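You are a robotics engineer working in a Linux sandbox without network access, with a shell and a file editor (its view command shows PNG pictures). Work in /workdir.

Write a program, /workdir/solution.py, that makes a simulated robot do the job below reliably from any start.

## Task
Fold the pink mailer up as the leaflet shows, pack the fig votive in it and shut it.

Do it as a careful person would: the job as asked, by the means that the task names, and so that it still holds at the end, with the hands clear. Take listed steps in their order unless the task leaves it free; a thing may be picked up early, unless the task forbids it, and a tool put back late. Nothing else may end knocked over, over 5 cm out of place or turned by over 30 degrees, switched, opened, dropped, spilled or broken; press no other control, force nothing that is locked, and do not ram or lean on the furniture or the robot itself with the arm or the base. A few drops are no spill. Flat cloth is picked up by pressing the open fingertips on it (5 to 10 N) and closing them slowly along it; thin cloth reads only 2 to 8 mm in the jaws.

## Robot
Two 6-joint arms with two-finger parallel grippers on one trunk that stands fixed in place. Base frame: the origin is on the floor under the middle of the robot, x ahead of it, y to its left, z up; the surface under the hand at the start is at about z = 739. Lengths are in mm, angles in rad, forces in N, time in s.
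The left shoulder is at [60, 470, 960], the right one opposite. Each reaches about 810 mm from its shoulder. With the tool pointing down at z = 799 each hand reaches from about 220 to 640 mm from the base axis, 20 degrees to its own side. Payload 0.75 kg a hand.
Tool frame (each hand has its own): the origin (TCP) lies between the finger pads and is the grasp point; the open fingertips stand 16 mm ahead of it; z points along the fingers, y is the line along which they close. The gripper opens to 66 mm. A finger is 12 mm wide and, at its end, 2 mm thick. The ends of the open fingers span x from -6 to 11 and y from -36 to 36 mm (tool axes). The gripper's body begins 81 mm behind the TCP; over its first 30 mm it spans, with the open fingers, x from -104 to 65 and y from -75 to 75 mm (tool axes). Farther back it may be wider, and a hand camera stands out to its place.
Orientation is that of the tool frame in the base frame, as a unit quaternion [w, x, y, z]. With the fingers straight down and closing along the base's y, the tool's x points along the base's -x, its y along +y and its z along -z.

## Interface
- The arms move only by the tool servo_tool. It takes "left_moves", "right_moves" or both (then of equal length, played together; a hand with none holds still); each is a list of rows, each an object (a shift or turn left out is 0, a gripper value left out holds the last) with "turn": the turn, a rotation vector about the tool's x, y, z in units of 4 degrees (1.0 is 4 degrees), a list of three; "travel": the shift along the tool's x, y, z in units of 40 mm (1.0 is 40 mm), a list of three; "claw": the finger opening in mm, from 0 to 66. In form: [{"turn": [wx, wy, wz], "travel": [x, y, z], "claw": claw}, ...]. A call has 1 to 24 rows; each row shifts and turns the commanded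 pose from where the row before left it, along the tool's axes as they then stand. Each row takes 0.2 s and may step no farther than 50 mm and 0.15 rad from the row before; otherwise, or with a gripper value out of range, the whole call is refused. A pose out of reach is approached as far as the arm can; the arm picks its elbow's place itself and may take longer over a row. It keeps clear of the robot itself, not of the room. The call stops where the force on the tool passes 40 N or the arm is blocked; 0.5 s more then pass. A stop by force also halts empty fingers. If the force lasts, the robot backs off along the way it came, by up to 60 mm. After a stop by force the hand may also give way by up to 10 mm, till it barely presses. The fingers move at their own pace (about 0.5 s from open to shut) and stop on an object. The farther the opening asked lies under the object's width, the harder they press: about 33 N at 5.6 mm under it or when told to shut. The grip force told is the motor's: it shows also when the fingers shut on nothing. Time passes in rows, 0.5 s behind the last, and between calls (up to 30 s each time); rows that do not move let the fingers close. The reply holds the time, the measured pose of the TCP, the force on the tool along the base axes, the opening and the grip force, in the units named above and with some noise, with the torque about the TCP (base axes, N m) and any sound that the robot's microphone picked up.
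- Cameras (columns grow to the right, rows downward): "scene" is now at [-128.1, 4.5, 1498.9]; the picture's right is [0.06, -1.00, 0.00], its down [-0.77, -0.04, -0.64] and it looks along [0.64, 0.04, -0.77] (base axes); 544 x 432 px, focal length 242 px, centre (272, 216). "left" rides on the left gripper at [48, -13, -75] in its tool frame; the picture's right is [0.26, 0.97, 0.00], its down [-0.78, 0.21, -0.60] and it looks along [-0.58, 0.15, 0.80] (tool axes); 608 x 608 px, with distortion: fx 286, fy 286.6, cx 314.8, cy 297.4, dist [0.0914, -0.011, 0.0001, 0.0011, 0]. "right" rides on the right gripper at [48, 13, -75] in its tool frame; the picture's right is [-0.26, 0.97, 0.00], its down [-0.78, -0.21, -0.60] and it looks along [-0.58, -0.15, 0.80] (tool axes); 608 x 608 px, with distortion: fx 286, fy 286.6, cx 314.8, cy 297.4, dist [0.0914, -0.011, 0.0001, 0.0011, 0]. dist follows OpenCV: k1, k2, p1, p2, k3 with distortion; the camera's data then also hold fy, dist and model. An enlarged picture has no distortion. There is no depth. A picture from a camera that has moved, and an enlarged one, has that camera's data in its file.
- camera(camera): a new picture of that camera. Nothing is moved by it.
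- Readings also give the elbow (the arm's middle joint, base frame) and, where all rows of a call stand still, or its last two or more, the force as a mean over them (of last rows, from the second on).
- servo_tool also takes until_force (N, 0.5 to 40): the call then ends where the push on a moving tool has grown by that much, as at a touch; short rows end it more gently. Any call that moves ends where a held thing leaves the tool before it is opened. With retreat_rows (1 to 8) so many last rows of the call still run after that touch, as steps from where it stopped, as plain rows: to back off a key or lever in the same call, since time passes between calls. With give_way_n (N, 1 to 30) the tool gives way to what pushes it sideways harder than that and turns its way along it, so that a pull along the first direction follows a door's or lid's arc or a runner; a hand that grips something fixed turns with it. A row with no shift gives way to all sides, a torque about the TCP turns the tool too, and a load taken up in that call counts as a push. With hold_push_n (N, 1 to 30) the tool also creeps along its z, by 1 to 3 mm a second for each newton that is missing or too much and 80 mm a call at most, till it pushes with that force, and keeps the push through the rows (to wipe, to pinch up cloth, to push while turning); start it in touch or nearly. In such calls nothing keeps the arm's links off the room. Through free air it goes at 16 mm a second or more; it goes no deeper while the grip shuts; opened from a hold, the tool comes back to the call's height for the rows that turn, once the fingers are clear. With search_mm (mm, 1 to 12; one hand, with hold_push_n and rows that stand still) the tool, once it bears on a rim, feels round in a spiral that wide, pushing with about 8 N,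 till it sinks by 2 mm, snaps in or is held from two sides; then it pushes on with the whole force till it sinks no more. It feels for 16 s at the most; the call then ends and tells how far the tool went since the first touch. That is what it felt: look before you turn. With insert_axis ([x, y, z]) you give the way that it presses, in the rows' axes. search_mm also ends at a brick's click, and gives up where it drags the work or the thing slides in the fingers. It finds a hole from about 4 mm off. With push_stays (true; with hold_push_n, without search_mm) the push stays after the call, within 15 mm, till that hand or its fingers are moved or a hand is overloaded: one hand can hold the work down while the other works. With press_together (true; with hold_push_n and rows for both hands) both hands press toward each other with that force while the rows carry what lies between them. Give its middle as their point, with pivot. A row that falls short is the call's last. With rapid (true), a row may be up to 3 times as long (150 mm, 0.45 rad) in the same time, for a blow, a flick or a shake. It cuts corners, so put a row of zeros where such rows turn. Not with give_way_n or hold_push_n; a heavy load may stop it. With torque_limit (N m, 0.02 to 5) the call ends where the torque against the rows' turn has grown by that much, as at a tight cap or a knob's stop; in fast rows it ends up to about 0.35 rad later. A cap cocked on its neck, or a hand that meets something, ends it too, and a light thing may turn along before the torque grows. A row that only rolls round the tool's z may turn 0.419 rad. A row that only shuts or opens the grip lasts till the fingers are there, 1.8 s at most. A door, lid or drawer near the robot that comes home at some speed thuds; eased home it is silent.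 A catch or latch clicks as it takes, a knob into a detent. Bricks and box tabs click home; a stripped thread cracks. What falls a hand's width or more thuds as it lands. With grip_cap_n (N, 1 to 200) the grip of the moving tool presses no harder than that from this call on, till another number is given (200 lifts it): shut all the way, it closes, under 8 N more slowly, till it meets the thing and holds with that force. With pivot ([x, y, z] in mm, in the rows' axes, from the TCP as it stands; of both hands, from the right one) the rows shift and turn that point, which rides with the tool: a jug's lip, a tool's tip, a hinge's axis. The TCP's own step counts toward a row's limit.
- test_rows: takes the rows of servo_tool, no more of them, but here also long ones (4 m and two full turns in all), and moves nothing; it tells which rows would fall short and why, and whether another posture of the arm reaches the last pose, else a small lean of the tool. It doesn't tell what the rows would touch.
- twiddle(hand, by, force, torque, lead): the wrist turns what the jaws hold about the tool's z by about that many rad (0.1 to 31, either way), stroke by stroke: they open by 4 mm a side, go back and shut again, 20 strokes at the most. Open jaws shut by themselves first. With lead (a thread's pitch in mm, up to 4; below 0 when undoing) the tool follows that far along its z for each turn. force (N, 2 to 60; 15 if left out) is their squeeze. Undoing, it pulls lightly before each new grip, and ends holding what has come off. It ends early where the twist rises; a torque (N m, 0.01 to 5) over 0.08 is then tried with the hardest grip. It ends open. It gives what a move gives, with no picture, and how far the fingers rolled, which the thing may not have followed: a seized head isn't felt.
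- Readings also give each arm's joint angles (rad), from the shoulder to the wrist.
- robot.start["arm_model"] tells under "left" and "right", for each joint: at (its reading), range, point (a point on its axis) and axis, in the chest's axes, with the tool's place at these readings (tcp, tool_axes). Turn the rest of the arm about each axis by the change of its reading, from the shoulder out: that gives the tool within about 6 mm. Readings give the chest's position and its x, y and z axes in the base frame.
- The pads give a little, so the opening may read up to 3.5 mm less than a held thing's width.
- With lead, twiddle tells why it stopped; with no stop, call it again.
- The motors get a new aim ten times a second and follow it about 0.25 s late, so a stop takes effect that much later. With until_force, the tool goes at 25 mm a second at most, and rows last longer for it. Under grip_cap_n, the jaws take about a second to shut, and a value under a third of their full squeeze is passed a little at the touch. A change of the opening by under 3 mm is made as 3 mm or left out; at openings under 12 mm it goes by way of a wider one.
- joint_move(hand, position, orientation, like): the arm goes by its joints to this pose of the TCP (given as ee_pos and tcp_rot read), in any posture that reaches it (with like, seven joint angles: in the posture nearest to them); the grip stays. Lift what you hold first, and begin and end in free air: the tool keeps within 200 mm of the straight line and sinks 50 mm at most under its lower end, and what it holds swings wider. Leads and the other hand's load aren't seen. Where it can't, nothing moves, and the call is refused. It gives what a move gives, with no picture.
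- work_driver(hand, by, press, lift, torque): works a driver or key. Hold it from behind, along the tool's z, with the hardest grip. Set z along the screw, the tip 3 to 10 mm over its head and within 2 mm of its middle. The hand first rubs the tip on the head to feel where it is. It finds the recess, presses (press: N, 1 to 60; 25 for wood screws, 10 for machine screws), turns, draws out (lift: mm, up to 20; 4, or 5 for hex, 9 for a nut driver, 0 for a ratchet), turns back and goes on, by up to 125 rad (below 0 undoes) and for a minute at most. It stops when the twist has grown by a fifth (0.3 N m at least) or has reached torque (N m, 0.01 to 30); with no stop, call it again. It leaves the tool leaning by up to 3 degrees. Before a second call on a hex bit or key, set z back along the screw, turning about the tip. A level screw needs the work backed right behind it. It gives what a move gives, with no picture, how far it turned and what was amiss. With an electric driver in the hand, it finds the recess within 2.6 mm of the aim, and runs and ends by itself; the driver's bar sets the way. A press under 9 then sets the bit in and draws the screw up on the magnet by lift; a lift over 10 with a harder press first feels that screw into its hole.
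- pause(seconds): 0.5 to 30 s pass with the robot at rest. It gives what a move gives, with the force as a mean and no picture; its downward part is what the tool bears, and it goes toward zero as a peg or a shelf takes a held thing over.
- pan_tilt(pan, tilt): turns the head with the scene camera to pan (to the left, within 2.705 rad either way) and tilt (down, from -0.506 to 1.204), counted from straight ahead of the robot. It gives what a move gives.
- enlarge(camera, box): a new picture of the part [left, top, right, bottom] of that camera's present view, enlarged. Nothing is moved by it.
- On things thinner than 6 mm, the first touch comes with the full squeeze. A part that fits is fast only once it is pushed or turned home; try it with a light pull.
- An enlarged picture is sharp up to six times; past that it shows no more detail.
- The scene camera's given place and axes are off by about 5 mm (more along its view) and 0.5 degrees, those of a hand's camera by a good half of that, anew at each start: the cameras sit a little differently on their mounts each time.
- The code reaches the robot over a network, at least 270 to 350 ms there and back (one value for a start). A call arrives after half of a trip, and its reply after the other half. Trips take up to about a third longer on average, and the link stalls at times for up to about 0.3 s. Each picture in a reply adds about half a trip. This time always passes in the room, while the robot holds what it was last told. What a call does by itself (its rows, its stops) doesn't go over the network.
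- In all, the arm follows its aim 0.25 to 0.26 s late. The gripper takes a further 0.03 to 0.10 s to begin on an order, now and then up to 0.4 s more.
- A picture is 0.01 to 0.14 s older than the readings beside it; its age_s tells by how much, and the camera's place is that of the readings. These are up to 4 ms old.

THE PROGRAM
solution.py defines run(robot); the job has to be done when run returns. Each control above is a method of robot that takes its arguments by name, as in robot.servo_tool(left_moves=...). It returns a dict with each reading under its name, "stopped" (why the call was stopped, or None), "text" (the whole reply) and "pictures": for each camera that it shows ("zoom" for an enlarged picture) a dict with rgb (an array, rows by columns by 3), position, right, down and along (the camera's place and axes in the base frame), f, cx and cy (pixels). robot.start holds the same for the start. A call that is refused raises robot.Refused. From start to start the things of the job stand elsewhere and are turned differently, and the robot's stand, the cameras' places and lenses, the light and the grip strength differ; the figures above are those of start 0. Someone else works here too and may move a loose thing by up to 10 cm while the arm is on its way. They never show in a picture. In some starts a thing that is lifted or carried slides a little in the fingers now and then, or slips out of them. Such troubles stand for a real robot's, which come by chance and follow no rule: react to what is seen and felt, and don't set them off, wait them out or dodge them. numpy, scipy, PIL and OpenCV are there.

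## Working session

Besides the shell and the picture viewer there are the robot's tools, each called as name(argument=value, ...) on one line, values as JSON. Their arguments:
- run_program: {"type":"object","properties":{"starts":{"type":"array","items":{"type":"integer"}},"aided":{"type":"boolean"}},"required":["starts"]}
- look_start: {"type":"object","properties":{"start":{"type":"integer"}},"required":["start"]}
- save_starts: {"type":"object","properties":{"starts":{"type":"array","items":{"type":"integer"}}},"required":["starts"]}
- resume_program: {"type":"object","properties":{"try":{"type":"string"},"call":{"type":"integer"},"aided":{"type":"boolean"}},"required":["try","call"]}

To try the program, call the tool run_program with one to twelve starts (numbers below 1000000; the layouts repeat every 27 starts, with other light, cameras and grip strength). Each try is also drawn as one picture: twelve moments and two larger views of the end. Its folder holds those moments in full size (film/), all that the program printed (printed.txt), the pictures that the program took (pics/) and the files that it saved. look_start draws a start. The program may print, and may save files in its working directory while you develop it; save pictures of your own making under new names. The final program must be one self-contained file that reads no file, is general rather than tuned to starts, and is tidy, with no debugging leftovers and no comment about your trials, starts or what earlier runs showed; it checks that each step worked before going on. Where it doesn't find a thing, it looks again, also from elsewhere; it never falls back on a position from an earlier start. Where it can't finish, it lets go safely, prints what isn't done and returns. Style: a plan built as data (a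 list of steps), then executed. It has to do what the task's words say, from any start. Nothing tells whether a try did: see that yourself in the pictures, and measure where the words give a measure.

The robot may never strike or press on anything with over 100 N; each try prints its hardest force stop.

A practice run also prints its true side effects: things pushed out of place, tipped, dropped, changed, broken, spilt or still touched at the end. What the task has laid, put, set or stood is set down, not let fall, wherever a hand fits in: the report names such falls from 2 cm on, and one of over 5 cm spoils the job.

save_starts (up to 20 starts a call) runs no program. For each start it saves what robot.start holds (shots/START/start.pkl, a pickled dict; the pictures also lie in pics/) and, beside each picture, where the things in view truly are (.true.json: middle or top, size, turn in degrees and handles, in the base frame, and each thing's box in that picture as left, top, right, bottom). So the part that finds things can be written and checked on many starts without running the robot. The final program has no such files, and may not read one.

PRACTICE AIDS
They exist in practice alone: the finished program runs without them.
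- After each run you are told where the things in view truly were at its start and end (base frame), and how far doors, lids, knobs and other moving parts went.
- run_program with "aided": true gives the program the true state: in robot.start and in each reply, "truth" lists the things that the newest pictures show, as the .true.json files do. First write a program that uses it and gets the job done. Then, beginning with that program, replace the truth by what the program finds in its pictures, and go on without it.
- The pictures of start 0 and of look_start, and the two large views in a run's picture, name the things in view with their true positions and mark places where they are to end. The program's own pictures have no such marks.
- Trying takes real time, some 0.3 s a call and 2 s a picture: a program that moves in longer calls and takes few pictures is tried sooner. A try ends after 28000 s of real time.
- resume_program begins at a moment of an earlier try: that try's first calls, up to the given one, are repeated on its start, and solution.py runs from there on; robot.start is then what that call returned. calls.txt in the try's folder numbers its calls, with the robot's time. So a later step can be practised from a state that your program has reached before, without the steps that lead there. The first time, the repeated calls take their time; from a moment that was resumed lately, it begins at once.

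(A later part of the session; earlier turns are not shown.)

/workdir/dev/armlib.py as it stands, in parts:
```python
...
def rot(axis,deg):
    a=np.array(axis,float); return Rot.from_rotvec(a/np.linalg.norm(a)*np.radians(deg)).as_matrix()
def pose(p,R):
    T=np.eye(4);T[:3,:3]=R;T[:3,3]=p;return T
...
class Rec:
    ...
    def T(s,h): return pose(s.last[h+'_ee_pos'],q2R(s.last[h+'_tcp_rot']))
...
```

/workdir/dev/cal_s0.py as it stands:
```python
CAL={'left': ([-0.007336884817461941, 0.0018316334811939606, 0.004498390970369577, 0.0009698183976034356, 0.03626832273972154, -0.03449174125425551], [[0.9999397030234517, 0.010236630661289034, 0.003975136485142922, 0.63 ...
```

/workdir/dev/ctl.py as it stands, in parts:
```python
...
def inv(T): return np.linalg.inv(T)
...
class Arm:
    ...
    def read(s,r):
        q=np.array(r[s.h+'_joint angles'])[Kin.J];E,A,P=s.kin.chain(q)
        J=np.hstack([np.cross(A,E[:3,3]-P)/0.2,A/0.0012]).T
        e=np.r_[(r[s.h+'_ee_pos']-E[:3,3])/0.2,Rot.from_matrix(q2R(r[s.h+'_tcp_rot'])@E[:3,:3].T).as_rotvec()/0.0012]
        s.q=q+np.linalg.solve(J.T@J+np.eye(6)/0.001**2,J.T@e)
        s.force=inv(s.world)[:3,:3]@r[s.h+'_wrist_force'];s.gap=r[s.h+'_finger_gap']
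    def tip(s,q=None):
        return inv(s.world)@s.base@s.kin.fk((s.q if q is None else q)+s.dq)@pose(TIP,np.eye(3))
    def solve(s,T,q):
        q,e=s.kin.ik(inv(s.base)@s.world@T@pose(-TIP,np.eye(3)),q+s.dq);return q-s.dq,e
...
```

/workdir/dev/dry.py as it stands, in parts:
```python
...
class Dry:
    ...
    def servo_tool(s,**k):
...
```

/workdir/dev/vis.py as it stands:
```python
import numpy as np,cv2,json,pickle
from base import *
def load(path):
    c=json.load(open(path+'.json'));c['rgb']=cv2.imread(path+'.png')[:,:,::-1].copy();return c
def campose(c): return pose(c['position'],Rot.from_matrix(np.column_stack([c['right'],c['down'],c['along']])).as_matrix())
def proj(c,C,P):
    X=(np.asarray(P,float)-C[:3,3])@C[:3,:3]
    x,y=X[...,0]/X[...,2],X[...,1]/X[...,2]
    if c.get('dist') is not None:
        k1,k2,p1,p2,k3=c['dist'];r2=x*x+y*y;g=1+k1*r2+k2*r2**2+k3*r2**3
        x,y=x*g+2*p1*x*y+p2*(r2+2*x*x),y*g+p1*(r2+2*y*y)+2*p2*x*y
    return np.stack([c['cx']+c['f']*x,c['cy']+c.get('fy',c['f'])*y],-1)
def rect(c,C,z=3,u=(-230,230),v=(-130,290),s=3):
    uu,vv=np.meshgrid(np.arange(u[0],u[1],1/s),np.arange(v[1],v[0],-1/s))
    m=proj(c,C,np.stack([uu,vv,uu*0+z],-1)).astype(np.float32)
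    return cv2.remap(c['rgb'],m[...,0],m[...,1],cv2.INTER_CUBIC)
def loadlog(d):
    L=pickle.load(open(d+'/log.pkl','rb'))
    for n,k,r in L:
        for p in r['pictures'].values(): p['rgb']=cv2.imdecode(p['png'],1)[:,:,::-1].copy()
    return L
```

run_program(starts=[0], aided=true)

```text
start 0: the program ran to its end; ended at 346 s after 54 calls; force stops 0; side effects: none; picture: runs/032_start0/film.png
truly, at the start (base frame, mm): pink mailer middle [392.0, 53.0, 742.0], turned -45.0 degrees; fig votive middle [608.0, -151.0, 768.0], turned 139.0 degrees; pink mailer inside top [395.0, 56.0, 744.0], turned -45.0 degrees; pink mailer left back ear middle [375.0, 191.0, 743.0], turned to -0.0 degrees (shut 90.0, open 0.0); pink mailer left lid wing middle [444.0, 244.0, 743.0], turned to 0.0 degrees (shut 90.0, open 0.0); pink mailer left outer wall middle [309.0, 137.0, 742.0], turned to -0.0 degrees (shut 90.0, open 0.0); pink mailer left wall top middle [286.0, 160.0, 742.0], turned to -0.0 degrees (shut 90.0, open 0.0); pink mailer back wall middle [453.0, 114.0, 743.0], turned to 0.2 degrees (shut 90.0, open 0.0); pink mailer left inner wall middle [263.0, 183.0, 742.0], turned to -0.0 degrees (shut 90.0, open 0.0); grey silicone mat middle [482.0, 125.0, 741.0], turned -135.0 degrees; pink mailer lid middle [513.0, 174.0, 743.0], turned to 0.1 degrees (shut 90.0, open 0.0); pink mailer right front ear middle [410.0, -84.0, 742.0], turned to 0.0 degrees (shut 90.0, open 0.0); pink mailer front wall middle [332.0, -7.0, 742.0], turned to 0.0 degrees (shut 90.0, open 0.0); pink mailer left front ear middle [255.0, 71.0, 742.0], turned to 0.0 degrees (shut 90.0, open 0.0); pink mailer tuck flap middle [570.0, 231.0, 744.0], turned to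 -0.0 degrees (shut 90.0, open 0.0); pink mailer right outer wall middle [476.0, -30.0, 742.0], turned to -0.0 degrees (shut 90.0, open 0.0)
truly, at the end (base frame, mm): pink mailer middle [396.0, 47.0, 742.0], turned -44.0 degrees; fig votive middle [608.0, -151.0, 768.0], turned 139.0 degrees; pink mailer inside top [399.0, 49.0, 744.0], turned -44.0 degrees; pink mailer front wall middle [352.0, 2.0, 771.0], turned to 78.4 degrees (shut 90.0, open 0.0); pink mailer left front ear middle [274.0, 79.0, 770.0], turned to -0.9 degrees (shut 90.0, open 0.0); pink mailer left outer wall middle [312.0, 129.0, 742.0], turned to 0.2 degrees (shut 90.0, open 0.0); pink mailer left wall top middle [288.0, 152.0, 742.0], turned to -0.0 degrees (shut 90.0, open 0.0); pink mailer right front ear middle [430.0, -75.0, 770.0], turned to -0.3 degrees (shut 90.0, open 0.0); pink mailer left inner wall middle [265.0, 175.0, 743.0], turned to -0.0 degrees (shut 90.0, open 0.0); pink mailer back wall middle [456.0, 108.0, 743.0], turned to 0.4 degrees (shut 90.0, open 0.0); pink mailer left back ear middle [377.0, 184.0, 743.0], turned to 0.6 degrees (shut 90.0, open 0.0); pink mailer right outer wall middle [480.0, -36.0, 742.0], turned to 0.1 degrees (shut 90.0, open 0.0); grey silicone mat middle [482.0, 124.0, 741.0], turned -135.0 degrees; pink mailer right wall top middle [503.0, -59.0, 742.0], turned to -0.0 degrees (shut 90.0, open 0.0); pink mailer right back ear middle [533.0, 30.0, 743.0], turned to 0.3 degrees (shut 90.0, open 0.0); pink mailer right inner wall middle [526.0, -82.0, 742.0], turned to -0.0 degrees (shut 90.0, open 0.0)
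truly, parts that move: pink mailer left back ear turns from 90 (shut) to 0 (open) degrees: -0 at the start, -0 to 0.7 on the way, 0.6 at the end; pink mailer left lid wing turns from 90 (shut) to 0 (open) degrees: 0 at the start, 0 to 0 on the way, 0 at the end; pink mailer left outer wall turns from 90 (shut) to 0 (open) degrees: -0 at the start, -0 to 1.2 on the way, 0.2 at the end; pink mailer left wall top turns from 90 (shut) to 0 (open) degrees: -0 at the start, -0 to -0 on the way, -0 at the end; pink mailer back wall turns from 90 (shut) to 0 (open) degrees: 0.2 at the start, 0.2 to 5.1 on the way, 0.4 at the end; pink mailer left inner wall turns from 90 (shut) to 0 (open) degrees: -0 at the start, -0 to -0 on the way, -0 at the end; pink mailer lid turns from 90 (shut) to 0 (open) degrees: 0.1 at the start, 0 to 0.1 on the way, 0 at the end; pink mailer right front ear turns from 90 (shut) to 0 (open) degrees: 0 at the start, -0.3 to 0 on the way, -0.3 at the end
50 f2 [-62.6   4.7] gap 8.2 0.1 F[-2.  0.  7.] box [-1, -2, 1] 0/0 f=5 
free f2 [-63.2   3. ] gap 65.1 0.1 F[-6. -3. 18.] box [-1, -4, 1] 0/0 f=4 
regrip f2 [-60.9   3.1] gap 57.0 4.9 F[ 8. -9.  7.] box [-1, -2, 1] 0/0 f=5 
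50 f2 [-59.2   4.5] gap 55.9 7.5 F[-22.  -2.  28.] box [-1, -2, 1] 0/0 f=53 
free f2 [-59.2   2.7] gap 65.5 0.1 F[-9. -1. 19.] box [0, -1, 1] 0/0 f=23 
close 44 f2 [-59.7   3.9] gap 51.2 14.4 F[ 5. -9. 10.] box [0, -1, 1] 0/0 f=25 
close 36 f2 [-65.    7.6] gap 43.2 15.0 F[  8. -10.  10.] box [-1, -1, 1] 0/0 f=30 
close 28 f2 [-64.8  15.7] gap 26.5 11.3 F[ 2. -7. 18.] box [1, 2, 1] 0/0 f=50 
  (slip at 2)
close 20 f2 [-52.9  12.7] gap 18.0 4.9 F[1. 1. 9.] box [1, 8, 1] 0/0 f=67 
close 12 f2 [-52.3  12.7] gap 10.2 6.6 F[ 3.  1. 12.] box [1, 6, 1] 0/0 f=77 
close 4 f2 [-52.8  12.1] gap 2.0 32.9 F[ 7.  0. 14.] box [1, 4, 1] 0/0 f=89 
45 f2 [-49.9   8.7] gap 1.9 33.1 F[-10.   4.  13.] box [3, -1, 1] -1/0 f=134 
  free 0 f2 [-49.4   3.4] gap 34.7 1.6 F[-12.   7.   9.] box [3, 0, 1] -1/0 f=69 
45 f2 [-56.9  10.5] gap 2.6 33.1 F[-7. -0. 15.] box [6, -1, 5] 2/3 f=125 b=4 
  free 3 f2 [-48.7   3.4] gap 34.5 2.1 F[-11.   6.  10.] box [4, -1, 1] 0/0 f=71 
45 f2 [-57.7  11.3] gap 2.9 33.1 F[-9. -0. 17.] box [7, -1, 5] 1/4 f=124 b=4 
  free 10 f2 [-49.2   3.2] gap 34.9 2.6 F[-7.  6. 13.] box [4, 0, 1] 0/0 f=73 
45 f2 [-56.1  10.5] gap 2.7 32.7 F[-8. -1. 16.] box [7, 0, 5] 1/3 f=124 b=4 
  free 30 f2 [-50.4   3.3] gap 35.0 2.0 F[-13.   7.  10.] box [6, -1, 1] 0/0 f=76 
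45 f2 [-59.8  12.9] gap 2.7 33.1 F[-11.  -3.  18.] box [9, -4, 6] 2/5 f=124 Lo=1 b=5 
  free 60 f2 [-50.4   3.5] gap 34.3 2.1 F[-10.   6.  14.] box [6, -1, 1] 0/0 f=78 
45 f2 [-55.5   9.6] gap 2.7 32.9 F[-8. -0. 16.] box [9, 1, 4] 2/3 f=125 b=3 
  free 120 f2 [-48.4   3.5] gap 35.0 2.7 F[-9.  6. 13.] box [8, -1, 1] 0/0 f=78 
end f2 [-57.5  89.4] gap 34.0 0.2 F[ 0.  0. -4.] box [7, -1, 1] 1/0 f=78
```

```bash
cd /workdir/dev; cat > t2.py <<'E'
import sys,re
from vis import *
exec(open('arm.py').read());exec(open('ctl.py').read());exec(open('cal_s0.py').read())
W=pose([392,53,741],rot([0,0,1],-45))
import glob
for run in sys.argv[3:]:
    L=pickle.load(open(glob.glob('../runs/%s_*'%run)[0]+'/log.pkl','rb'));a=Arm(L[0][2],'left',W);a.dq=np.array(CAL['left'][0]);a.base=np.array(CAL['left'][1]);print(run)
    for i,(n,k,r) in enumerate(L):
        if int(sys.argv[1])<=i<int(sys.argv[2]):
            a.read(r);T=a.tip();tr={t['name']:t for t in r['truth']};c=inv(W)@np.r_[tr['pink mailer']['centre'],1]
            print(i,len(k.get('left_moves',[])),'f1',(T@[0,-a.gap/2,0,1])[1:3].round(1),'f2',(T@[0,a.gap/2,0,1])[1:3].round(1),'tilt %.1f gap %.1f grip %.1f'%(np.degrees(-np.arcsin(T[2,1])),a.gap,r['left_grasp_force']),a.force.round(),'box v %.1f f %.1f'%(c[1],tr['pink mailer front wall']['now']))
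E
python3 t2.py 3 12 029 031 032
```

```text
029
3 2 f1 [-120.    25.7] f2 [-54.1  29. ] tilt -2.8 gap 66.0 grip 0.0 [ 3. -1. -2.] box v 0.0 f 0.0
4 2 f1 [-120.    26.4] f2 [-54.1  28.8] tilt -2.1 gap 66.0 grip 0.1 [ 5. -2. -4.] box v 0.0 f 0.0
5 2 f1 [-120.2   26.1] f2 [-54.2  29.5] tilt -2.9 gap 66.0 grip 0.2 [ 8. -2. -4.] box v 0.0 f 0.0
6 2 f1 [-118.3    6.7] f2 [-52.4   9.9] tilt -2.8 gap 66.0 grip 0.3 [ 1. -1.  2.] box v 0.0 f 0.0
7 2 f1 [-118.5    5.9] f2 [-52.6   9. ] tilt -2.8 gap 66.0 grip 0.1 [-5.  1.  2.] box v 0.0 f 0.0
8 2 f1 [-119.5    5.9] f2 [-53.6   9.2] tilt -2.8 gap 66.0 grip 0.1 [10. -3. -4.] box v 0.0 f 0.0
9 8 f1 [-120.     0.5] f2 [-54.8   3.1] tilt -2.3 gap 65.3 grip 0.1 [ 2.  1. 26.] box v 0.0 f 0.1
10 4 f1 [-119.9    0.7] f2 [-60.8   2.9] tilt -2.1 gap 59.2 grip 6.9 [-2.  1. 24.] box v -1.4 f 0.1
11 1 f1 [-117.6    1.1] f2 [-60.6   3.1] tilt -2.0 gap 57.0 grip 8.9 [ 6. -6.  9.] box v -1.4 f 0.2
031
3 2 f1 [-120.2   27.7] f2 [-54.3  29.8] tilt -1.9 gap 66.0 grip 0.2 [-8.  3.  2.] box v 0.0 f 0.0
4 2 f1 [-119.6    7. ] f2 [-53.7   9.1] tilt -1.8 gap 66.0 grip 0.1 [ 1. -1.  2.] box v 0.0 f 0.0
5 8 f1 [-119.7    1.3] f2 [-53.7   3.2] tilt -1.7 gap 66.0 grip 0.0 [-4.  0. 24.] box v 0.0 f 0.2
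6 4 f1 [-115.8    1.1] f2 [-54.   3.] tilt -1.8 gap 61.9 grip 5.8 [-4.  1. 24.] box v 0.0 f 0.2
7 1 f1 [-115.5    1.8] f2 [-53.6   3.2] tilt -1.3 gap 61.9 grip 5.8 [11. -5. 11.] box v 0.0 f 0.8
8 1 f1 [-115.6    2. ] f2 [-53.7   3.3] tilt -1.2 gap 61.9 grip 5.3 [10. -4. 11.] box v 0.0 f 1.0
9 1 f1 [-115.6    2.6] f2 [-53.7   3.2] tilt -0.5 gap 61.9 grip 5.3 [ 9. -2. 12.] box v 0.0 f 1.6
10 22 f1 [-93.6  47.3] f2 [-56.2   4.3] tilt 48.9 gap 57.0 grip 9.6 [-18.   1.  29.] box v 0.0 f 51.0
11 0 f1 [-93.6  47.3] f2 [-56.4   4.4] tilt 49.1 gap 56.8 grip 10.0 [-16.   0.  28.] box v 0.7 f 51.1
032
3 2 f1 [-120.4   27. ] f2 [-54.4  29.3] tilt -2.0 gap 66.0 grip 0.2 [-8.  3.  2.] box v 0.0 f 0.0
4 2 f1 [-121.6   29.6] f2 [-55.6  31.7] tilt -1.8 gap 66.0 grip 0.0 [-1.  0. -3.] box v 0.0 f 0.0
5 2 f1 [-119.6   26.7] f2 [-53.6  28.8] tilt -1.9 gap 66.0 grip 0.0 [ 5. -2. -4.] box v 0.0 f 0.0
6 2 f1 [-119.2    7.8] f2 [-53.2   9.8] tilt -1.8 gap 66.0 grip 0.1 [2. 0. 2.] box v 0.0 f 0.0
7 2 f1 [-118.8    6.1] f2 [-52.8   8.4] tilt -2.0 gap 66.0 grip 0.0 [-9.  4.  2.] box v 0.0 f 0.0
8 2 f1 [-119.9    5.8] f2 [-53.9   8.2] tilt -2.1 gap 66.0 grip 0.0 [11. -3. -4.] box v 0.0 f 0.0
9 2 f1 [-120.1    8. ] f2 [-54.1  10.4] tilt -2.1 gap 66.0 grip 0.1 [10. -3. -5.] box v 0.0 f 0.0
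10 8 f1 [-119.7    0.9] f2 [-53.7   3.1] tilt -1.9 gap 66.0 grip 0.0 [-6.  1. 21.] box v 0.0 f 0.2
11 4 f1 [-115.5    0.7] f2 [-53.5   2.9] tilt -2.0 gap 62.1 grip 6.7 [ 0. -0. 24.] box v 0.0 f 0.2
```

```bash
cd /workdir/dev; cat > t3.py <<'E'
import json,glob,numpy as np
from base import *
for n in [0,1,2,5,7,8]:
    T={}
    for f in glob.glob('../shots/%d/pics/*.true.json'%n):
        d=json.load(open(f));d=d if isinstance(d,list) else d.get('things',d)
        for t in d: T[t['name']]=t
    c=np.array(T['pink mailer']['centre']);R=rot([0,0,1],-45)
    print(n,c[:2],[(k,((np.array(t.get('centre',t.get('top')))-c)@R).round().astype(int).tolist(),t.get('size'),t.get('yaw')) for k,t in T.items() if 'mailer' not in k])
E
python3 t3.py; ls ../runs/032_start0 ../runs/032_start0/film
```

```text
0 [392.  53.] [('fig votive', [297, 8, 26], [52.0, 52.0, 35.0], 139.0), ('grey silicone mat', [13, 115, -1], [473.0, 615.0, 1.0], -135.0)]
1 [392. 124.] [('fig votive', [310, 31, 26], [52.0, 52.0, 35.0], -36.0), ('grey silicone mat', [13, 114, -1], [473.0, 615.0, 1.0], -135.0)]
2 [322. 124.] [('fig votive', [310, 7, 26], [52.0, 52.0, 35.0], -23.0), ('grey silicone mat', [13, 113, -1], [473.0, 615.0, 1.0], -135.0)]
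5 [357.  88.] [('fig votive', [334, 8, 25], [52.0, 52.0, 35.0], 170.0), ('grey silicone mat', [12, 114, -1], [473.0, 615.0, 1.0], -135.0)]
7 [357. 159.] [('fig votive', [281, 30, 26], [52.0, 52.0, 35.0], -37.0), ('grey silicone mat', [12, 114, -1], [473.0, 615.0, 1.0], -135.0)]
8 [428.  88.] [('fig votive', [281, 30, 26], [52.0, 52.0, 35.0], -37.0), ('grey silicone mat', [12, 114, -1], [473.0, 615.0, 1.0], -135.0)]
../runs/032_start0:
calls.txt
film
film.png
log.pkl
pics
printed.txt
solution.py

../runs/032_start0/film:
00_0s.png
01_12s.png
02_30s.png
03_41s.png
04_53s.png
05_67s.png
06_93s.png
07_133s.png
08_173s.png
09_244s.png
10_305s.png
11_346s.png
```

View /workdir/runs/032_start0/film.png

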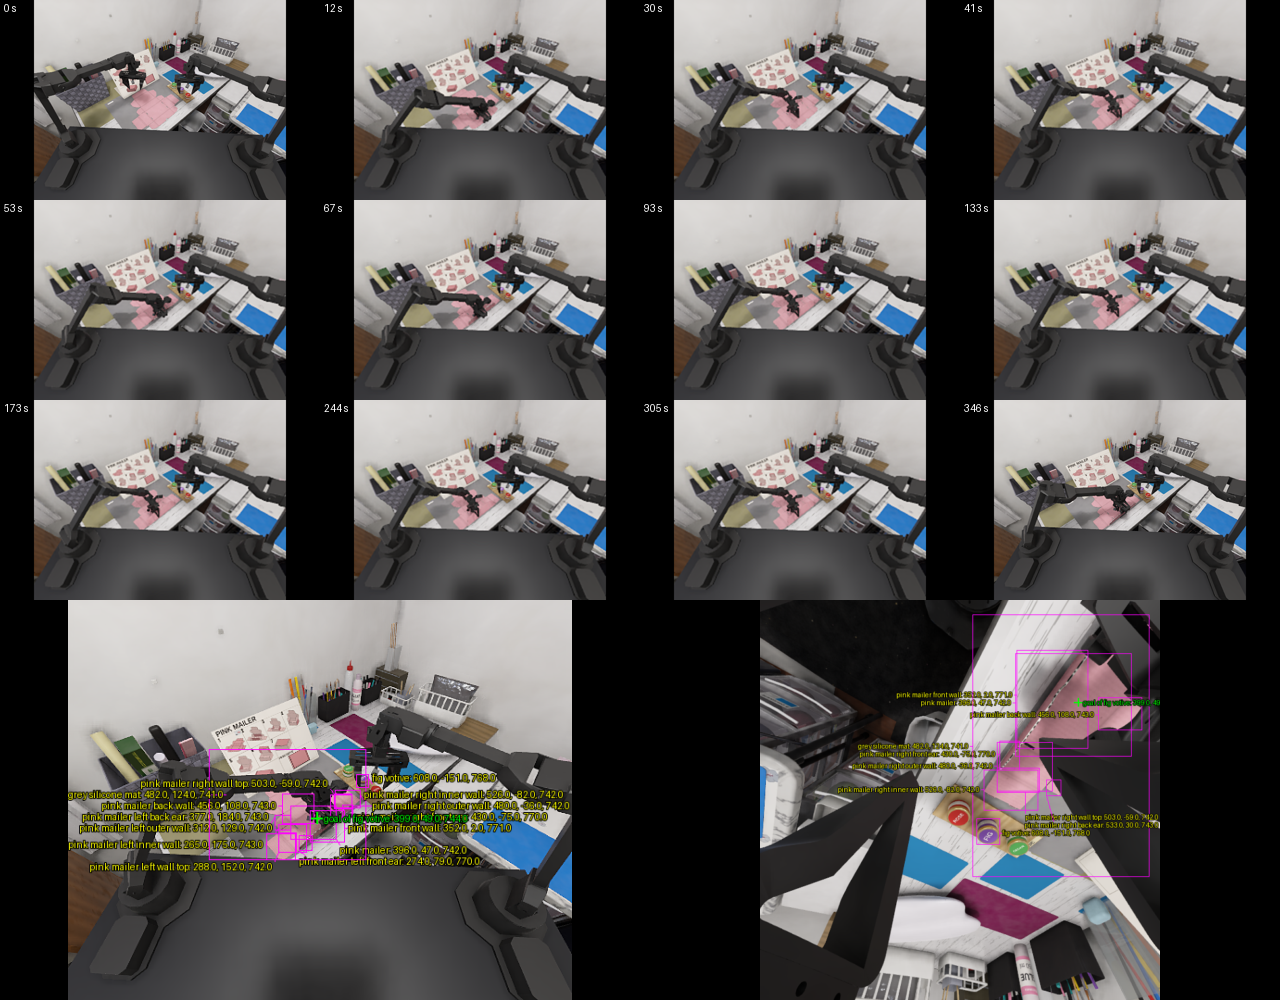

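```bash
cd /workdir/dev; cat fing.py | head -30; cat body.py | head -30; python3 -c "
import pickle,numpy as np
s=pickle.load(open('../shots/0/start.pkl','rb'));m=s['arm_model']['left'];print(np.round(m['range'],2).tolist(),np.round(m['point']).tolist(),np.round(m['at'],2))"
```

```text
from vis import *
from scipy.optimize import least_squares
from scipy.ndimage import map_coordinates,gaussian_filter
np.set_printoptions(linewidth=200,suppress=True)
D=[];M={}
for h in ['left','right']:
    ms=[]
    for s in range(27):
        st=pickle.load(open(f'/workdir/shots/{s}/start.pkl','rb'));c=st['pictures'][h]
        m=np.linalg.inv(pose(st[h+'_ee_pos'],q2R(st[h+'_tcp_rot'])))@campose(c);ms.append(m)
        D.append((h,s,c,st[h+'_finger_gap'],m))
    ms=np.array(ms);print(h,ms[:,:3,3].mean(0).round(2),ms[:,:3,3].std(0).round(2),ms[:,:3,:3].mean(0).round(4).tolist(),ms[:,:3,:3].std(0).max())
    M[h]=pose(ms[:,:3,3].mean(0),Rot.from_matrix(ms[:,:3,:3]).mean().as_matrix())
c=D[0][2]
def back(px,C,z):
    r=least_squares(lambda x:proj(c,C,np.r_[x,z])-px,[0,0]);return r.x.round(1)
for px in [(222,210),(221,241),(411,260),(400,281)]: print(px,back(px,M['left'],16))
for px in [(403,210),(404,241),(216,260),(227,281)]: print(px,back(px,M['right'],16))
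# edge lines: slope
def line(xt,yt,sx,sy,sg,g): 
    t=np.linspace(1.5,30,20);return np.stack([xt+sx*t,sg*(g/2+yt+sy*t),16-t],1)
def model(p,g):
    P=[];N=[]
    for sg in (-1,1):
        P.append(line(p[0],p[1],p[2],p[3],sg,g));N.append([[1,sg*.5,0.4]]*20)     # outer +x edge
        P.append(line(p[4],p[5],p[6],p[7],sg,g));N.append([[-1,-sg,0.4]]*20)    # inner -x edge
        x=np.linspace(p[4]+1,p[0]-1,10);P.append(np.stack([x,x*0+sg*(g/2+p[5]),x*0+16],1));N.append([[0,-sg,1]]*10)
    return np.vstack(P),np.vstack(N).astype(float)
def meas(c,C,P,N,w):
    lum=gaussian_filter(c['rgb'].astype(np.float32).mean(2),0.6)
import pickle,re,numpy as np,collections
from armlib import *
from scipy.optimize import least_squares
np.set_printoptions(suppress=True,linewidth=200)
D=pickle.load(open('../runs/023_start0/body.pkl','rb'))
print(collections.Counter(re.sub(r'[\d.]+ (mm|rad)','',t)[10:130] for h,A,t in D).most_common(6))
S=[(h,A,120+float(m.group(1))) for h,A,t in D for m in [re.search(r"short: row 2 \(row 2: the arm would meet the robot's body; short by ([\d.]+)",t)] if m]
X=np.array([s[2] for s in S]);R=np.array([s[1][:3,:3] for s in S]);z=np.array([s[1][2,3] for s in S]);y=np.array([s[1][1,3] for s in S]);print(len(S),X.min(),X.max(),np.unique(X)[:12])
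im=np.full((500,1500,3),255,np.uint8)
az=np.degrees(np.arctan2(R[:,0,1],R[:,0,0]))
r=X-R[:,0,2]*110
for k,(v,lo,hi) in enumerate([(R[:,0,2],-.4,.4),(az,-180,180),(z,750,850)]):
    for a,b,s in zip(v,X if k==0 else r,S): cv2.circle(im,(int(k*500+10+(a-lo)/(hi-lo)*470),int(480-(b-130)*3)),3,(255,0,0) if s[0]=='left' else (0,0,255),-1)
for b in range(140,290,20): cv2.putText(im,str(b),(0,int(480-(b-130)*3)),0,.4,(0,0,0));cv2.line(im,(25,480-(b-130)*3),(1500,480-(b-130)*3),(200,200,200))
cv2.imwrite('../pics/a.png',im)
sg=np.array([1 if s[0]=='left' else -1 for s in S])
def pts(x):
    P=[[0,35,10,x[2]],[0,-35,10,x[2]],[x[3],x[4],x[5],x[6]],[x[3],-x[4],x[5],x[6]],[x[7],x[8],x[9],x[10]],[x[11],x[12],x[13],x[14]],[x[11],-x[12],x[13],x[14]],[0,0,-130,x[15]],[0,0,-200,x[15]]]
    P=np.array(P,float);P=np.vstack([P,(P[:2]+P[2:4])/2,(P[4:5]+P[7:8])/2]);return P
def lim(x):
    P=pts(x);Q=np.tile(P[None,:,:3],(len(S),1,1));Q[:,:,1]*=sg[:,None]
    W=np.einsum('nij,nkj->nki',R,Q);dz=np.maximum(W[...,2]+z[:,None]-x[1],0);r=P[:,3]
    L=x[0]+np.sqrt(np.maximum(r*r-dz*dz,1e-6))-W[...,0]-3*np.maximum(dz-r,0)
    return L.max(1),L.argmax(1)
best=None;rng=np.random.default_rng(0)
for t in range(30):
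    x0=np.array([160,850,10,0,60,-88,20,50,-13,-85,25,-80,10,-100,25,45.])+rng.normal(0,1,16)*np.r_[8,25,np.ones(14)*6]
    r=least_squares(lambda x:np.r_[lim(x)[0]-X,(x-x0)*.02],x0,loss='cauchy',f_scale=2)
    if best is None or r.cost<best.cost: best=r
print(best.x.round(),np.percentile(abs(lim(best.x)[0]-X),[50,75,90,97]),np.bincount(lim(best.x)[1]))
[[-3.05, 3.05], [-1.82, 1.22], [0.0, 0.0], [0.03, 3.11], [-3.05, 3.05], [-1.83, 2.2], [-3.05, 3.05]] [[60.0, 470.0, -48.0], [60.0, 470.0, 0.0], [60.0, 470.0, 0.0], [157.0, 381.0, 276.0], [305.0, 247.0, 257.0], [378.0, 180.0, 248.0], [377.0, 181.0, 143.0]] [0.74 0.25 0.   1.42 0.   1.49 0.74]
```

```bash
cd /workdir; ls runs/00[4-9]*/pics/*zoom.png runs/01*/pics/*zoom.png runs/02*/pics/*zoom.png | wc -l; python3 - <<'E'
import cv2,numpy as np
a=cv2.imread('runs/032_start0/film/02_30s.png');b=cv2.imread('runs/029_start0/film/06_62s.png') 
import glob
print(a.shape,glob.glob('runs/029_start0/pics/*'),glob.glob('runs/029_start0/film/*'))
E
```

```text
32
(400, 640, 3) ['runs/029_start0/pics/000_scene.png', 'runs/029_start0/pics/000_left.json', 'runs/029_start0/pics/000_left.png', 'runs/029_start0/pics/000_scene.json', 'runs/029_start0/pics/073_zoom.png', 'runs/029_start0/pics/073_zoom.json', 'runs/029_start0/pics/000_right.png', 'runs/029_start0/pics/000_right.json'] ['runs/029_start0/film/06_67s.png', 'runs/029_start0/film/05_55s.png', 'runs/029_start0/film/02_26s.png', 'runs/029_start0/film/03_32s.png', 'runs/029_start0/film/00_0s.png', 'runs/029_start0/film/07_110s.png', 'runs/029_start0/film/10_151s.png', 'runs/029_start0/film/01_12s.png', 'runs/029_start0/film/08_126s.png', 'runs/029_start0/film/09_134s.png', 'runs/029_start0/film/11_185s.png', 'runs/029_start0/film/04_44s.png'][ WARN:0@0.018] global loadsave.cpp:275 findDecoder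 imread_('runs/029_start0/film/06_62s.png'): can't open/read file: check file path/integrity
```

```bash
mkdir -p /workdir/src; cd /workdir/src; cat > a_geometry.py <<'E'
"""Folds the pink mailer, packs the fig votive in it and shuts it.

The mailer's frame has its origin under the middle of its floor, u to the right, v toward the lid and z up.
Moves for one side are written for the right side and mirrored for the left.
Lengths are in mm, forces in N, couples in N m, and angles in degrees except for the arms' joints.
"""
import re
from collections import namedtuple

import cv2
import numpy as np
from scipy.ndimage import gaussian_filter, map_coordinates
from scipy.optimize import least_squares
from scipy.spatial.transform import Rotation


class Failed(Exception):
    """A step could not be done."""


# ---------------------------------------------------------------- geometry

U, V, Z = np.eye(3)
NONE = np.zeros(3)
SIGN = {'left': -1, 'right': 1}
OTHER = {'left': 'right', 'right': 'left'}
inv, norm = np.linalg.inv, np.linalg.norm


def sin(degrees):
    return np.sin(np.radians(degrees))


def cos(degrees):
    return np.cos(np.radians(degrees))


def unit(vector):
    return np.asarray(vector, float) / norm(vector)


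def pose(position=NONE, axes=np.eye(3)):
    T = np.eye(4)
    T[:3, :3], T[:3, 3] = axes, position
    return T


def spun(vector):
    """The rotation matrix of a rotation vector (rad)."""
    return cv2.Rodrigues(np.array(vector, float))[0]


def spin_of(axes):
    """The rotation vector (rad) of a rotation matrix."""
    return Rotation.from_matrix(axes).as_rotvec()


def turn(axis, degrees, point=NONE):
    """The motion that turns about an axis through a point."""
    R = spun(unit(axis) * np.radians(degrees))
    return pose(point - R @ point, R)


def moved(T, points):
    return np.asarray(points, float) @ T[:3, :3].T + T[:3, 3]


def between(A, B, part):
    return pose(A[:3, 3] + (B[:3, 3] - A[:3, 3]) * part, A[:3, :3] @ spun(spin_of(A[:3, :3].T @ B[:3, :3]) * part))


def apart(A, B):
    """The distance (mm) and the angle (rad) between two poses."""
    return norm(A[:3, 3] - B[:3, 3]), norm(spin_of(A[:3, :3].T @ B[:3, :3]))


def hand_at(position, along, camera, point=NONE):
    """The pose with the fingers pointing `along`, the camera on the side `camera`, and `point` of the tip at `position`."""
    z = unit(along)
    y = unit(np.cross(z, camera))
    R = np.column_stack([np.cross(y, z), y, z])
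    return pose(position - R @ point, R)


def span(first, last, step):
    """Evenly spaced values from first to last, both included, no farther apart than step."""
    return np.linspace(first, last, int(np.ceil(abs(last - first) / step)) + 1)


# ---------------------------------------------------------------- the mailer

CARD = 3.0
WALL_V, WALL_RISE, LID_V, TUCK_V = 56.5, 58.2, 115.7, 225.4
EAR_U, WING_U, OUTER_U, TOP_U, INNER_U, END_U = 84.9, 77.1, 88.3, 147.4, 154.1, 212.0
Panel = namedtuple('Panel', 'parent point axis outline')


def die_cut():
    """The panels of the flat blank, parents first: the crease that joins each to its parent, and its outline."""
    def whole(half):
        return half + [(-u, v) for u, v in half[::-1]]

    def panel(parent, u, v, axis, outline):
        points = np.array([(*corner, CARD / 2) for corner in outline])
        counterclockwise = np.cross(points, np.roll(points, -1, axis=0))[:, 2].sum() > 0
        return Panel(parent, np.array([u, v, CARD / 2]), axis, points if counterclockwise else points[::-1])

    rim = WALL_V + WALL_RISE
    ear = [(EAR_U, 59.5), (133.5, 59.5), (137, 63), (137, 98), (112, 112.5), (EAR_U, 114)]
    wing = [(WING_U, 118), (90, 119), (103, 128), (127, 163), (127, 201), (WING_U, 218)]
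    panels = {
        'floor': panel(None, 0, 0, U, whole([(OUTER_U, -WALL_V), (OUTER_U, WALL_V)])),
        'front wall': panel('floor', 0, -WALL_V, -U, whole([(EAR_U, -rim), (EAR_U, -WALL_V)])),
        'back wall': panel('floor', 0, WALL_V, U, whole([(EAR_U, WALL_V), (EAR_U, LID_V)])),
        'lid': panel('back wall', 0, LID_V, U, whole([(WING_U, LID_V), (WING_U, TUCK_V)])),
        'tuck flap': panel('lid', 0, TUCK_V, U, whole([(73, TUCK_V), (73, 258), (70, 268), (62, 276), (52, 278)])),
    }
    for side, s in SIGN.items():
        for name, parent, u, outline in [
                ('front ear', 'front wall', EAR_U, [(u, -v) for u, v in ear]),
                ('back ear', 'back wall', EAR_U, ear),
                ('lid wing', 'lid', WING_U, wing),
                ('outer wall', 'floor', OUTER_U, [(OUTER_U, -58), (TOP_U, -58), (TOP_U, 58), (OUTER_U, 58)]),
                ('wall top', f'{side} outer wall', TOP_U, [(TOP_U, -54), (INNER_U, -54), (INNER_U, 54), (TOP_U, 54)]),
                ('inner wall', f'{side} wall top', INNER_U, [(INNER_U, -54), (END_U, -51), (END_U, 51), (INNER_U, 54)])]:
            panels[f'{side} {name}'] = panel(parent, s * u, 0, -s * V, [(s * a, b) for a, b in outline])
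    return panels


PANELS = die_cut()


def folded(angles):
    """Where each panel is, as a motion from its place in the flat blank."""
    places = {}
    for name, panel in PANELS.items():
        places[name] = places.get(panel.parent, np.eye(4)) @ turn(panel.axis, angles.get(name, 0), panel.point)
    return places


E
cat > b_arm.py <<'E'
# ---------------------------------------------------------------- the arms

JOINTS = [0, 1, 3, 4, 5, 6]
STIFFNESS = np.array([43, 265, 227, 78, 37, 10.4])      # N m/rad
TIP = pose([3.7, 0, 16])                                # between the fingertips, in the tool's frame
STIR = np.array([1, 1, 1, 2, 2, 3]) * 1e-3              # the least step that is asked of a joint
# Where the tip is to be, the opening, and the force (at a point in the tip's frame) and couple that it is to exert.
Aim = namedtuple('Aim', 'pose claw force point couple', defaults=(None, NONE, NONE, NONE))


def tool_pose(reply, hand):
    w, x, y, z = reply[f'{hand}_tcp_rot']
    return pose(reply[f'{hand}_ee_pos'], Rotation.from_quat([x, y, z, w]).as_matrix())


class Linkage:
    """The kinematics of one arm, from the robot's own arm model."""

    def __init__(self, start, hand):
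        model = start['arm_model'][hand]
        chest = pose(start['chest position'], spun(spin_of(np.transpose(start['chest axes']))))
        self.at, self.range = np.array(model['at'])[JOINTS], np.array(model['range'])[JOINTS]
        self.axes = np.array([unit(chest[:3, :3] @ axis) for axis in np.array(model['axis'])[JOINTS]])
        self.points = moved(chest, np.array(model['point'])[JOINTS])
        self.tool = chest @ pose(model['tcp'], spun(spin_of(np.transpose(model['tool_axes']))))

    def chain(self, q):
        """The tool's pose, and each joint's axis and a point on it."""
        R, shift, axes, points = np.eye(3), NONE, [], []
        for angle, axis, point in zip(q - self.at, self.axes, self.points):
            axes.append(R @ axis)
            points.append(R @ point + shift)
            R = R @ spun(axis * angle)
            shift = points[-1] - R @ point
        return pose(shift, R) @ self.tool, np.array(axes), np.array(points)

    def forward(self, q):
        return self.chain(q)[0]

    def inverse(self, T, q):
        """The joint angles near q that reach T, and what is left of the error."""
        for _ in range(40):
            tool, axes, points = self.chain(q)
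            error = np.r_[T[:3, 3] - tool[:3, 3], 200 * spin_of(T[:3, :3] @ tool[:3, :3].T)]
            if norm(error) < 0.02:
                break
            J = np.hstack([np.cross(axes, tool[:3, 3] - points), 200 * axes]).T
            step = np.linalg.solve(J.T @ J + 25 * np.eye(6), J.T @ error)
            q = np.clip(q + step * min(1, 0.4 / abs(step).max()), *self.range.T)
        return q, norm(error)

    def weight(self, q):
        """The torque of gravity on each joint, from rough masses of the links."""
        tool, axes, points = self.chain(q)
        middles = np.vstack([(points[1:5] + points[2:6]) / 2, moved(tool, [-20, 0, -100])])
        loads = np.outer([0.8, 0.8, 0.4, 0.12, 0.6], -0.00981 * Z)
        return np.array([np.cross(middles - points[j], loads)[max(j - 1, 0):].sum(0) @ axes[j] for j in range(6)])


class Arm:
    """One arm: where its tip truly is, and the command that brings its soft, rubbing joints to an aim."""

    def __init__(self, start, hand):
        self.hand, self.links = hand, Linkage(start, hand)
        self.offsets, self.stand = np.zeros(6), np.eye(4)
        self.read(start)
        self.command = tool_pose(start, hand)
        self.wanted, self.asked = self.q.copy(), self.q.copy()
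        self.heading, self.trim = np.zeros(6), np.zeros(6)
        self.first_weight = self.links.weight(self.q)
        # Each joint rests off its command by a constant, a share of its load and a lag behind its last motion.
        self.lag = np.array([[0, 0, 2.5], [0, 3, 21], [0, 0, 8], [0, 0, 3.5], [0, 0, 4], [0, 0, 4]]) * 1e-3
        doubt = np.array([[3, 0, 1], [8, 1, 3], [8, 1, 3], [5, 0, 1.5], [5, 3, 1.5], [5, 0, 1.5]]) * 1e-3
        self.lag_doubt = np.array([np.diag(row ** 2) for row in doubt])
        self.aim = Aim(self.tip(), self.gap)

    def read(self, reply):
        """Takes the readings; the tool's pose is finer than the joint angles, so it refines them."""
        q = np.array(reply[f'{self.hand}_joint angles'])[JOINTS]
        tool, axes, points = self.links.chain(q)
        told = tool_pose(reply, self.hand)
        J = np.hstack([np.cross(axes, tool[:3, 3] - points) / 0.2, axes / 0.0012]).T
        error = np.r_[(told - tool)[:3, 3] / 0.2, spin_of(told[:3, :3] @ tool[:3, :3].T) / 0.0012]
        self.q = q + np.linalg.solve(J.T @ J + np.eye(6) / 0.001 ** 2, J.T @ error)
        self.force = np.array(reply[f'{self.hand}_wrist_force'])
        self.gap, self.grip = reply[f'{self.hand}_finger_gap'], reply[f'{self.hand}_grasp_force']

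    def tip(self, q=None):
        return self.stand @ self.links.forward((self.q if q is None else q) + self.offsets) @ TIP

    def joints_for(self, T, near):
        q, error = self.links.inverse(inv(self.stand) @ T @ inv(TIP), near + self.offsets)
        return q - self.offsets if error < 1.5 else None

    def posture_for(self, poses):
        """The joint angles at the first pose from which the arm follows all the poses most easily."""
        best = None
        for pitch in (1.2, -0.9):
            for roll in (0, -2, 2):
                qs = [np.r_[self.q[0], 0.4, 1.4, 0, pitch, roll]]
                for T in poses:
                    qs.append(self.joints_for(T, qs[-1]))
                    if qs[-1] is None:
                        break
                else:
                    cost = norm(qs[1] - self.q) + 4 * abs(np.diff(qs[1:], axis=0)).sum() + abs(qs[1][3])
                    if best is None or cost < best[0]:
                        best = cost, qs[1]
        if best is None:
            raise Failed(f'the {self.hand} hand cannot reach its work')
        return best[1]

    def lag_terms(self, q, heading):
        return np.column_stack([np.ones(6), self.links.weight(q) - self.first_weight, -heading])

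    def lead(self, q, heading):
        return q - (self.lag_terms(q, heading) * self.lag).sum(1)

    def learn(self, before):
        """Refines the lag of the joints that have just moved in free air."""
        terms = self.lag_terms(self.q, self.heading)
        self.lag_doubt[:, 0, 0] += 0.0007 ** 2
        for j in np.flatnonzero(((self.q - before) * self.heading > 0.002) & (abs(self.q - self.wanted) < 0.03)):
            doubt, h = self.lag_doubt[j], terms[j]
            gain = doubt @ h / (h @ doubt @ h + 0.003 ** 2)
            self.lag[j] += gain * (self.q[j] - self.asked[j] - h @ self.lag[j])
            self.lag_doubt[j] = doubt - np.outer(gain, h @ doubt)

    def give(self, q, aim):
        """How far the joints give under the aim's load."""
        tool, axes, points = self.links.chain(q + self.offsets)
        levers = np.cross(axes, moved(tool @ TIP, aim.point) - points) / 1000
        return (levers @ aim.force + axes @ aim.couple) / STIFFNESS

    def order(self, aim, q=None):
        """The command (pose and opening) for an aim."""
        q = self.joints_for(aim.pose, self.wanted) if q is None else q
        if q is None:
            raise Failed(f'the {self.hand} hand cannot reach its work')
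        stirs = abs(q - self.wanted) > STIR
        self.heading[stirs], self.wanted[stirs] = np.sign(q - self.wanted)[stirs], q[stirs]
        self.asked[stirs] = self.lead(q, self.heading)[stirs]
        self.aim = aim
        return self.links.forward(self.asked + self.give(q, aim) + self.trim), aim.claw

    def nudge(self):
        """Changes the command so as to make up for what the joints have fallen short."""
        short = self.wanted - self.q
        off = abs(short) > 1.5 * STIR
        onward = off & (np.sign(short) == self.heading)
        self.asked[onward] += 1.1 * short[onward]
        self.asked[off & ~onward] = self.lead(self.wanted, np.sign(short))[off & ~onward]
        self.heading[off] = np.sign(short[off])
        return self.order(self.aim, self.wanted.copy())

    def row(self, goal, claw):
        distance, angle = apart(self.command, goal)
        goal = between(self.command, goal, min(1, 49 / max(distance, 1e-9), 0.147 / max(angle, 1e-9)))
        step, self.command = inv(self.command) @ goal, goal
        return {'travel': (step[:3, 3] / 40).tolist(), 'turn': (np.degrees(spin_of(step[:3, :3])) / 4).tolist(),
                'claw': float(claw)}


class Rig:
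    """Both arms, moved together."""

    def __init__(self, robot):
        self.robot = robot
        self.arms = {hand: Arm(robot.start, hand) for hand in SIGN}
        self.clicks = 0

    def take(self, reply):
        for arm in self.arms.values():
            arm.read(reply)
        self.clicks += len(re.findall(r'\bclicks?\b', reply['text']))
        return reply

    def wait(self, seconds):
        for part in np.diff(span(0, seconds, 30)):
            self.take(self.robot.pause(seconds=float(part)))

    def send(self, orders, **options):
        """Plays a list of commands for each hand. A card that shifts in the jaws stops a call, but not the move."""
        stops = 0
        while any(orders.values()):
            rows = {f'{hand}_moves': [self.arms[hand].row(*order) for order in orders[hand][:24]] for hand in orders}
            reply = self.take(self.robot.servo_tool(**rows, **options))
            done = 24
            if reply['stopped'] or 'out of reach' in reply['text']:
                stops += 1
                for hand in orders:
                    self.arms[hand].command = tool_pose(reply, hand)
                if stops > 4 or 'left the tool' not in (reply['stopped'] or ''):
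                    raise Failed(reply['stopped'] or 'a hand fell short of its aim')
                done = int(re.search(r'row (\d+)', reply['stopped'])[1]) - 1
            orders = {hand: rest[done:] for hand, rest in orders.items()}

    def move(self, ways, step=20, bend=6, rest=1, **options):
        """Takes each hand through its aims, in rows of at most `step` mm and `bend` degrees."""
        orders = {hand: [] for hand in ways}
        for aims in zip(*ways.values()):
            legs, rows = [], 1
            for hand, new in zip(ways, aims):
                old = self.arms[hand].aim
                distance, angle = apart(old.pose, new.pose)
                rows = max(rows, distance / step, np.degrees(angle) / bend, norm(new.force - old.force) / 3)
                legs.append((hand, old, new._replace(claw=old.claw) if new.claw is None else new))
            for part in span(0, 1, 1 / rows)[1:]:
                for hand, old, new in legs:
                    rest_of_aim = [a + (b - a) * part for a, b in zip(old[1:], new[1:])]
                    orders[hand].append(self.arms[hand].order(Aim(between(old.pose, new.pose, part), *rest_of_aim)))
        self.send({hand: rows + rows[-1:] * rest for hand, rows in orders.items()}, **options)

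    def glide(self, hand, aims, within=None, **pace):
        """Moves a hand in free air; with `within`, it is then brought that near its aim."""
        arm = self.arms[hand]
        before, arm.trim = arm.q.copy(), np.zeros(6)
        self.move({hand: aims}, **pace)
        arm.learn(before)
        for _ in range(3 if within else 0):
            if not within < apart(arm.aim.pose, arm.tip())[0] < 12:
                break
            before = arm.q.copy()
            self.send({hand: [arm.nudge()] * 2})
            arm.learn(before)

    def swing(self, hand, aim, then=()):
        """Takes a hand by its joints to an aim, in a posture from which it can go on through the aims `then`."""
        arm = self.arms[hand]
        first, last = arm.wanted.copy(), arm.posture_for([aim.pose] + [later.pose for later in then])
        before, arm.trim = arm.q.copy(), np.zeros(6)
        aim = aim._replace(claw=arm.aim.claw) if aim.claw is None else aim
        change = abs(last - first)
        rows = max(2, change[:3].sum() / 0.07, change.sum() / 0.14)
        orders = [arm.order(aim, first + (last - first) * part) for part in span(0, 1, 1 / rows)[1:]]
        self.send({hand: orders + orders[-1:]})
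        arm.learn(before)
        arm.wanted = arm.joints_for(aim.pose, arm.q)

    def bear(self, hand, aims, gain=0.7, most=14, **pace):
        """Moves a hand against a springy load, and after each aim leans into what it has fallen short, by `most` N at most."""
        arm = self.arms[hand]
        for aim in aims:
            self.move({hand: [aim]}, **pace)
            arm.trim = arm.trim + gain * (arm.wanted - arm.q)
            arm.trim *= min(1, most * 0.55 / max(norm(arm.trim * STIFFNESS * [1, 0.5, 1, 1, 1, 1]), 1e-9))


E
cat > ../dev/col.py <<'E'
# clearance checks between hands, card, table and trunk
from scipy.spatial import ConvexHull
def _box(x,y,z): return np.array([(a,b,c) for a in x for b in y for c in z],float)
def hand_parts(hand,gap):
    P={};m=-SIGN[hand]
    for s in (-1,1):
        t=75;a=_box([-1.1,8.5],[gap/2,gap/2+2],[16]);b=_box([-1.1-.342*t,8.5+.226*t],[gap/2+.09*t,gap/2+2+.36*t],[16-t])
        P['fing%+d'%s]=np.vstack([a,b,_box([-20,20],[gap/2+5,gap/2+35],[-81])])*[1,s,1]
    P['rail']=_box([-20,20],[-75,75],[-81,-100]);P['body']=_box([-30,30],[-35,35],[-95,-200])
    P['cam']=np.vstack([_box([35],[-36,10],[-86]),_box([65],[-36,10],[-64]),_box([50],[-36,10],[-108]),_box([80],[-36,10],[-86])])*[1,m,1]
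    P['dummy']=np.vstack([_box([-63,-111],[-22,22],[-96,-134]),_box([-20],[-22,22],[-96,-134])])
    return {k:v-TIP[:3,3] for k,v in P.items()}
def surf(Vx,step=7):
    H=ConvexHull(Vx);out=[]
    for s in H.simplices:
        a,b,c=Vx[s];n=int(max(norm(a-b),norm(a-c),norm(b-c))/step)+1
        out+=[a+(b-a)*i/n+(c-a)*j/n for i in range(n+1) for j in range(n+1-i)]
    return np.unique(np.round(out,1),axis=0)
_pp={}
def panel_pts(n):
    if n not in _pp:
        o=PANELS[n].outline;_pp[n]=surf(np.vstack([o+[0,0,1.5],o-[0,0,1.5]]),5)
    return _pp[n]
def sd(Vx,pts):
    E=ConvexHull(Vx).equations;return (pts@E[:,:3].T+E[:,3]).max(1).min()
BALLS=np.array([[0,35,10,66],[0,-35,10,66],[6,39,-41,83],[6,-39,-41,83],[9,-34,-93,103],[-28,64,-38,54],[-28,-64,-38,54],[3,37,-15,74],[3,-37,-15,74],[4,-17,-111,62.]])
def trunk_gap(T,h):
    W=moved(T,BALLS[:,:3]*[1,-SIGN[h],1]);return (np.hypot(np.maximum(W[:,0]-121,0),np.maximum(W[:,2]-801,0))-BALLS[:,3]).min()
def clear(hands,B,angles,lim=8,z0=741):
    """hands: {hand:(tip pose in base,gap)}"""
    out=[];PL=folded(angles);H={h:{k:moved(T,v) for k,v in hand_parts(h,g).items()} for h,(T,g) in hands.items()}
    for h in H:
        g=trunk_gap(hands[h][0]@inv(TIP),h)
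        if g<lim: out.append((h[0]+' trunk',g))
        for k,v in H[h].items():
            if k[0]!='f' and v[:,2].min()-z0<lim: out.append((h[0]+' %s/table'%k,v[:,2].min()-z0))
            for n in PANELS:
                p=moved(B@PL[n],panel_pts(n))
                if norm(p.mean(0)-v.mean(0))>200: continue
                d=sd(v,p)
                if d<(lim if k[0]!='f' else -2.5): out.append((h[0]+' %s/%s'%(k,n),d))
    if len(H)==2:
        for k,v in H['left'].items():
            p=None
            for j,w in H['right'].items():
                if norm(v.mean(0)-w.mean(0))>190: continue
                p=surf(v,10) if p is None else p;d=sd(w,p)
                if d<lim+7: out.append(('L%s/R%s'%(k,j),d))
    return out
E
```

```text
(no output)
```

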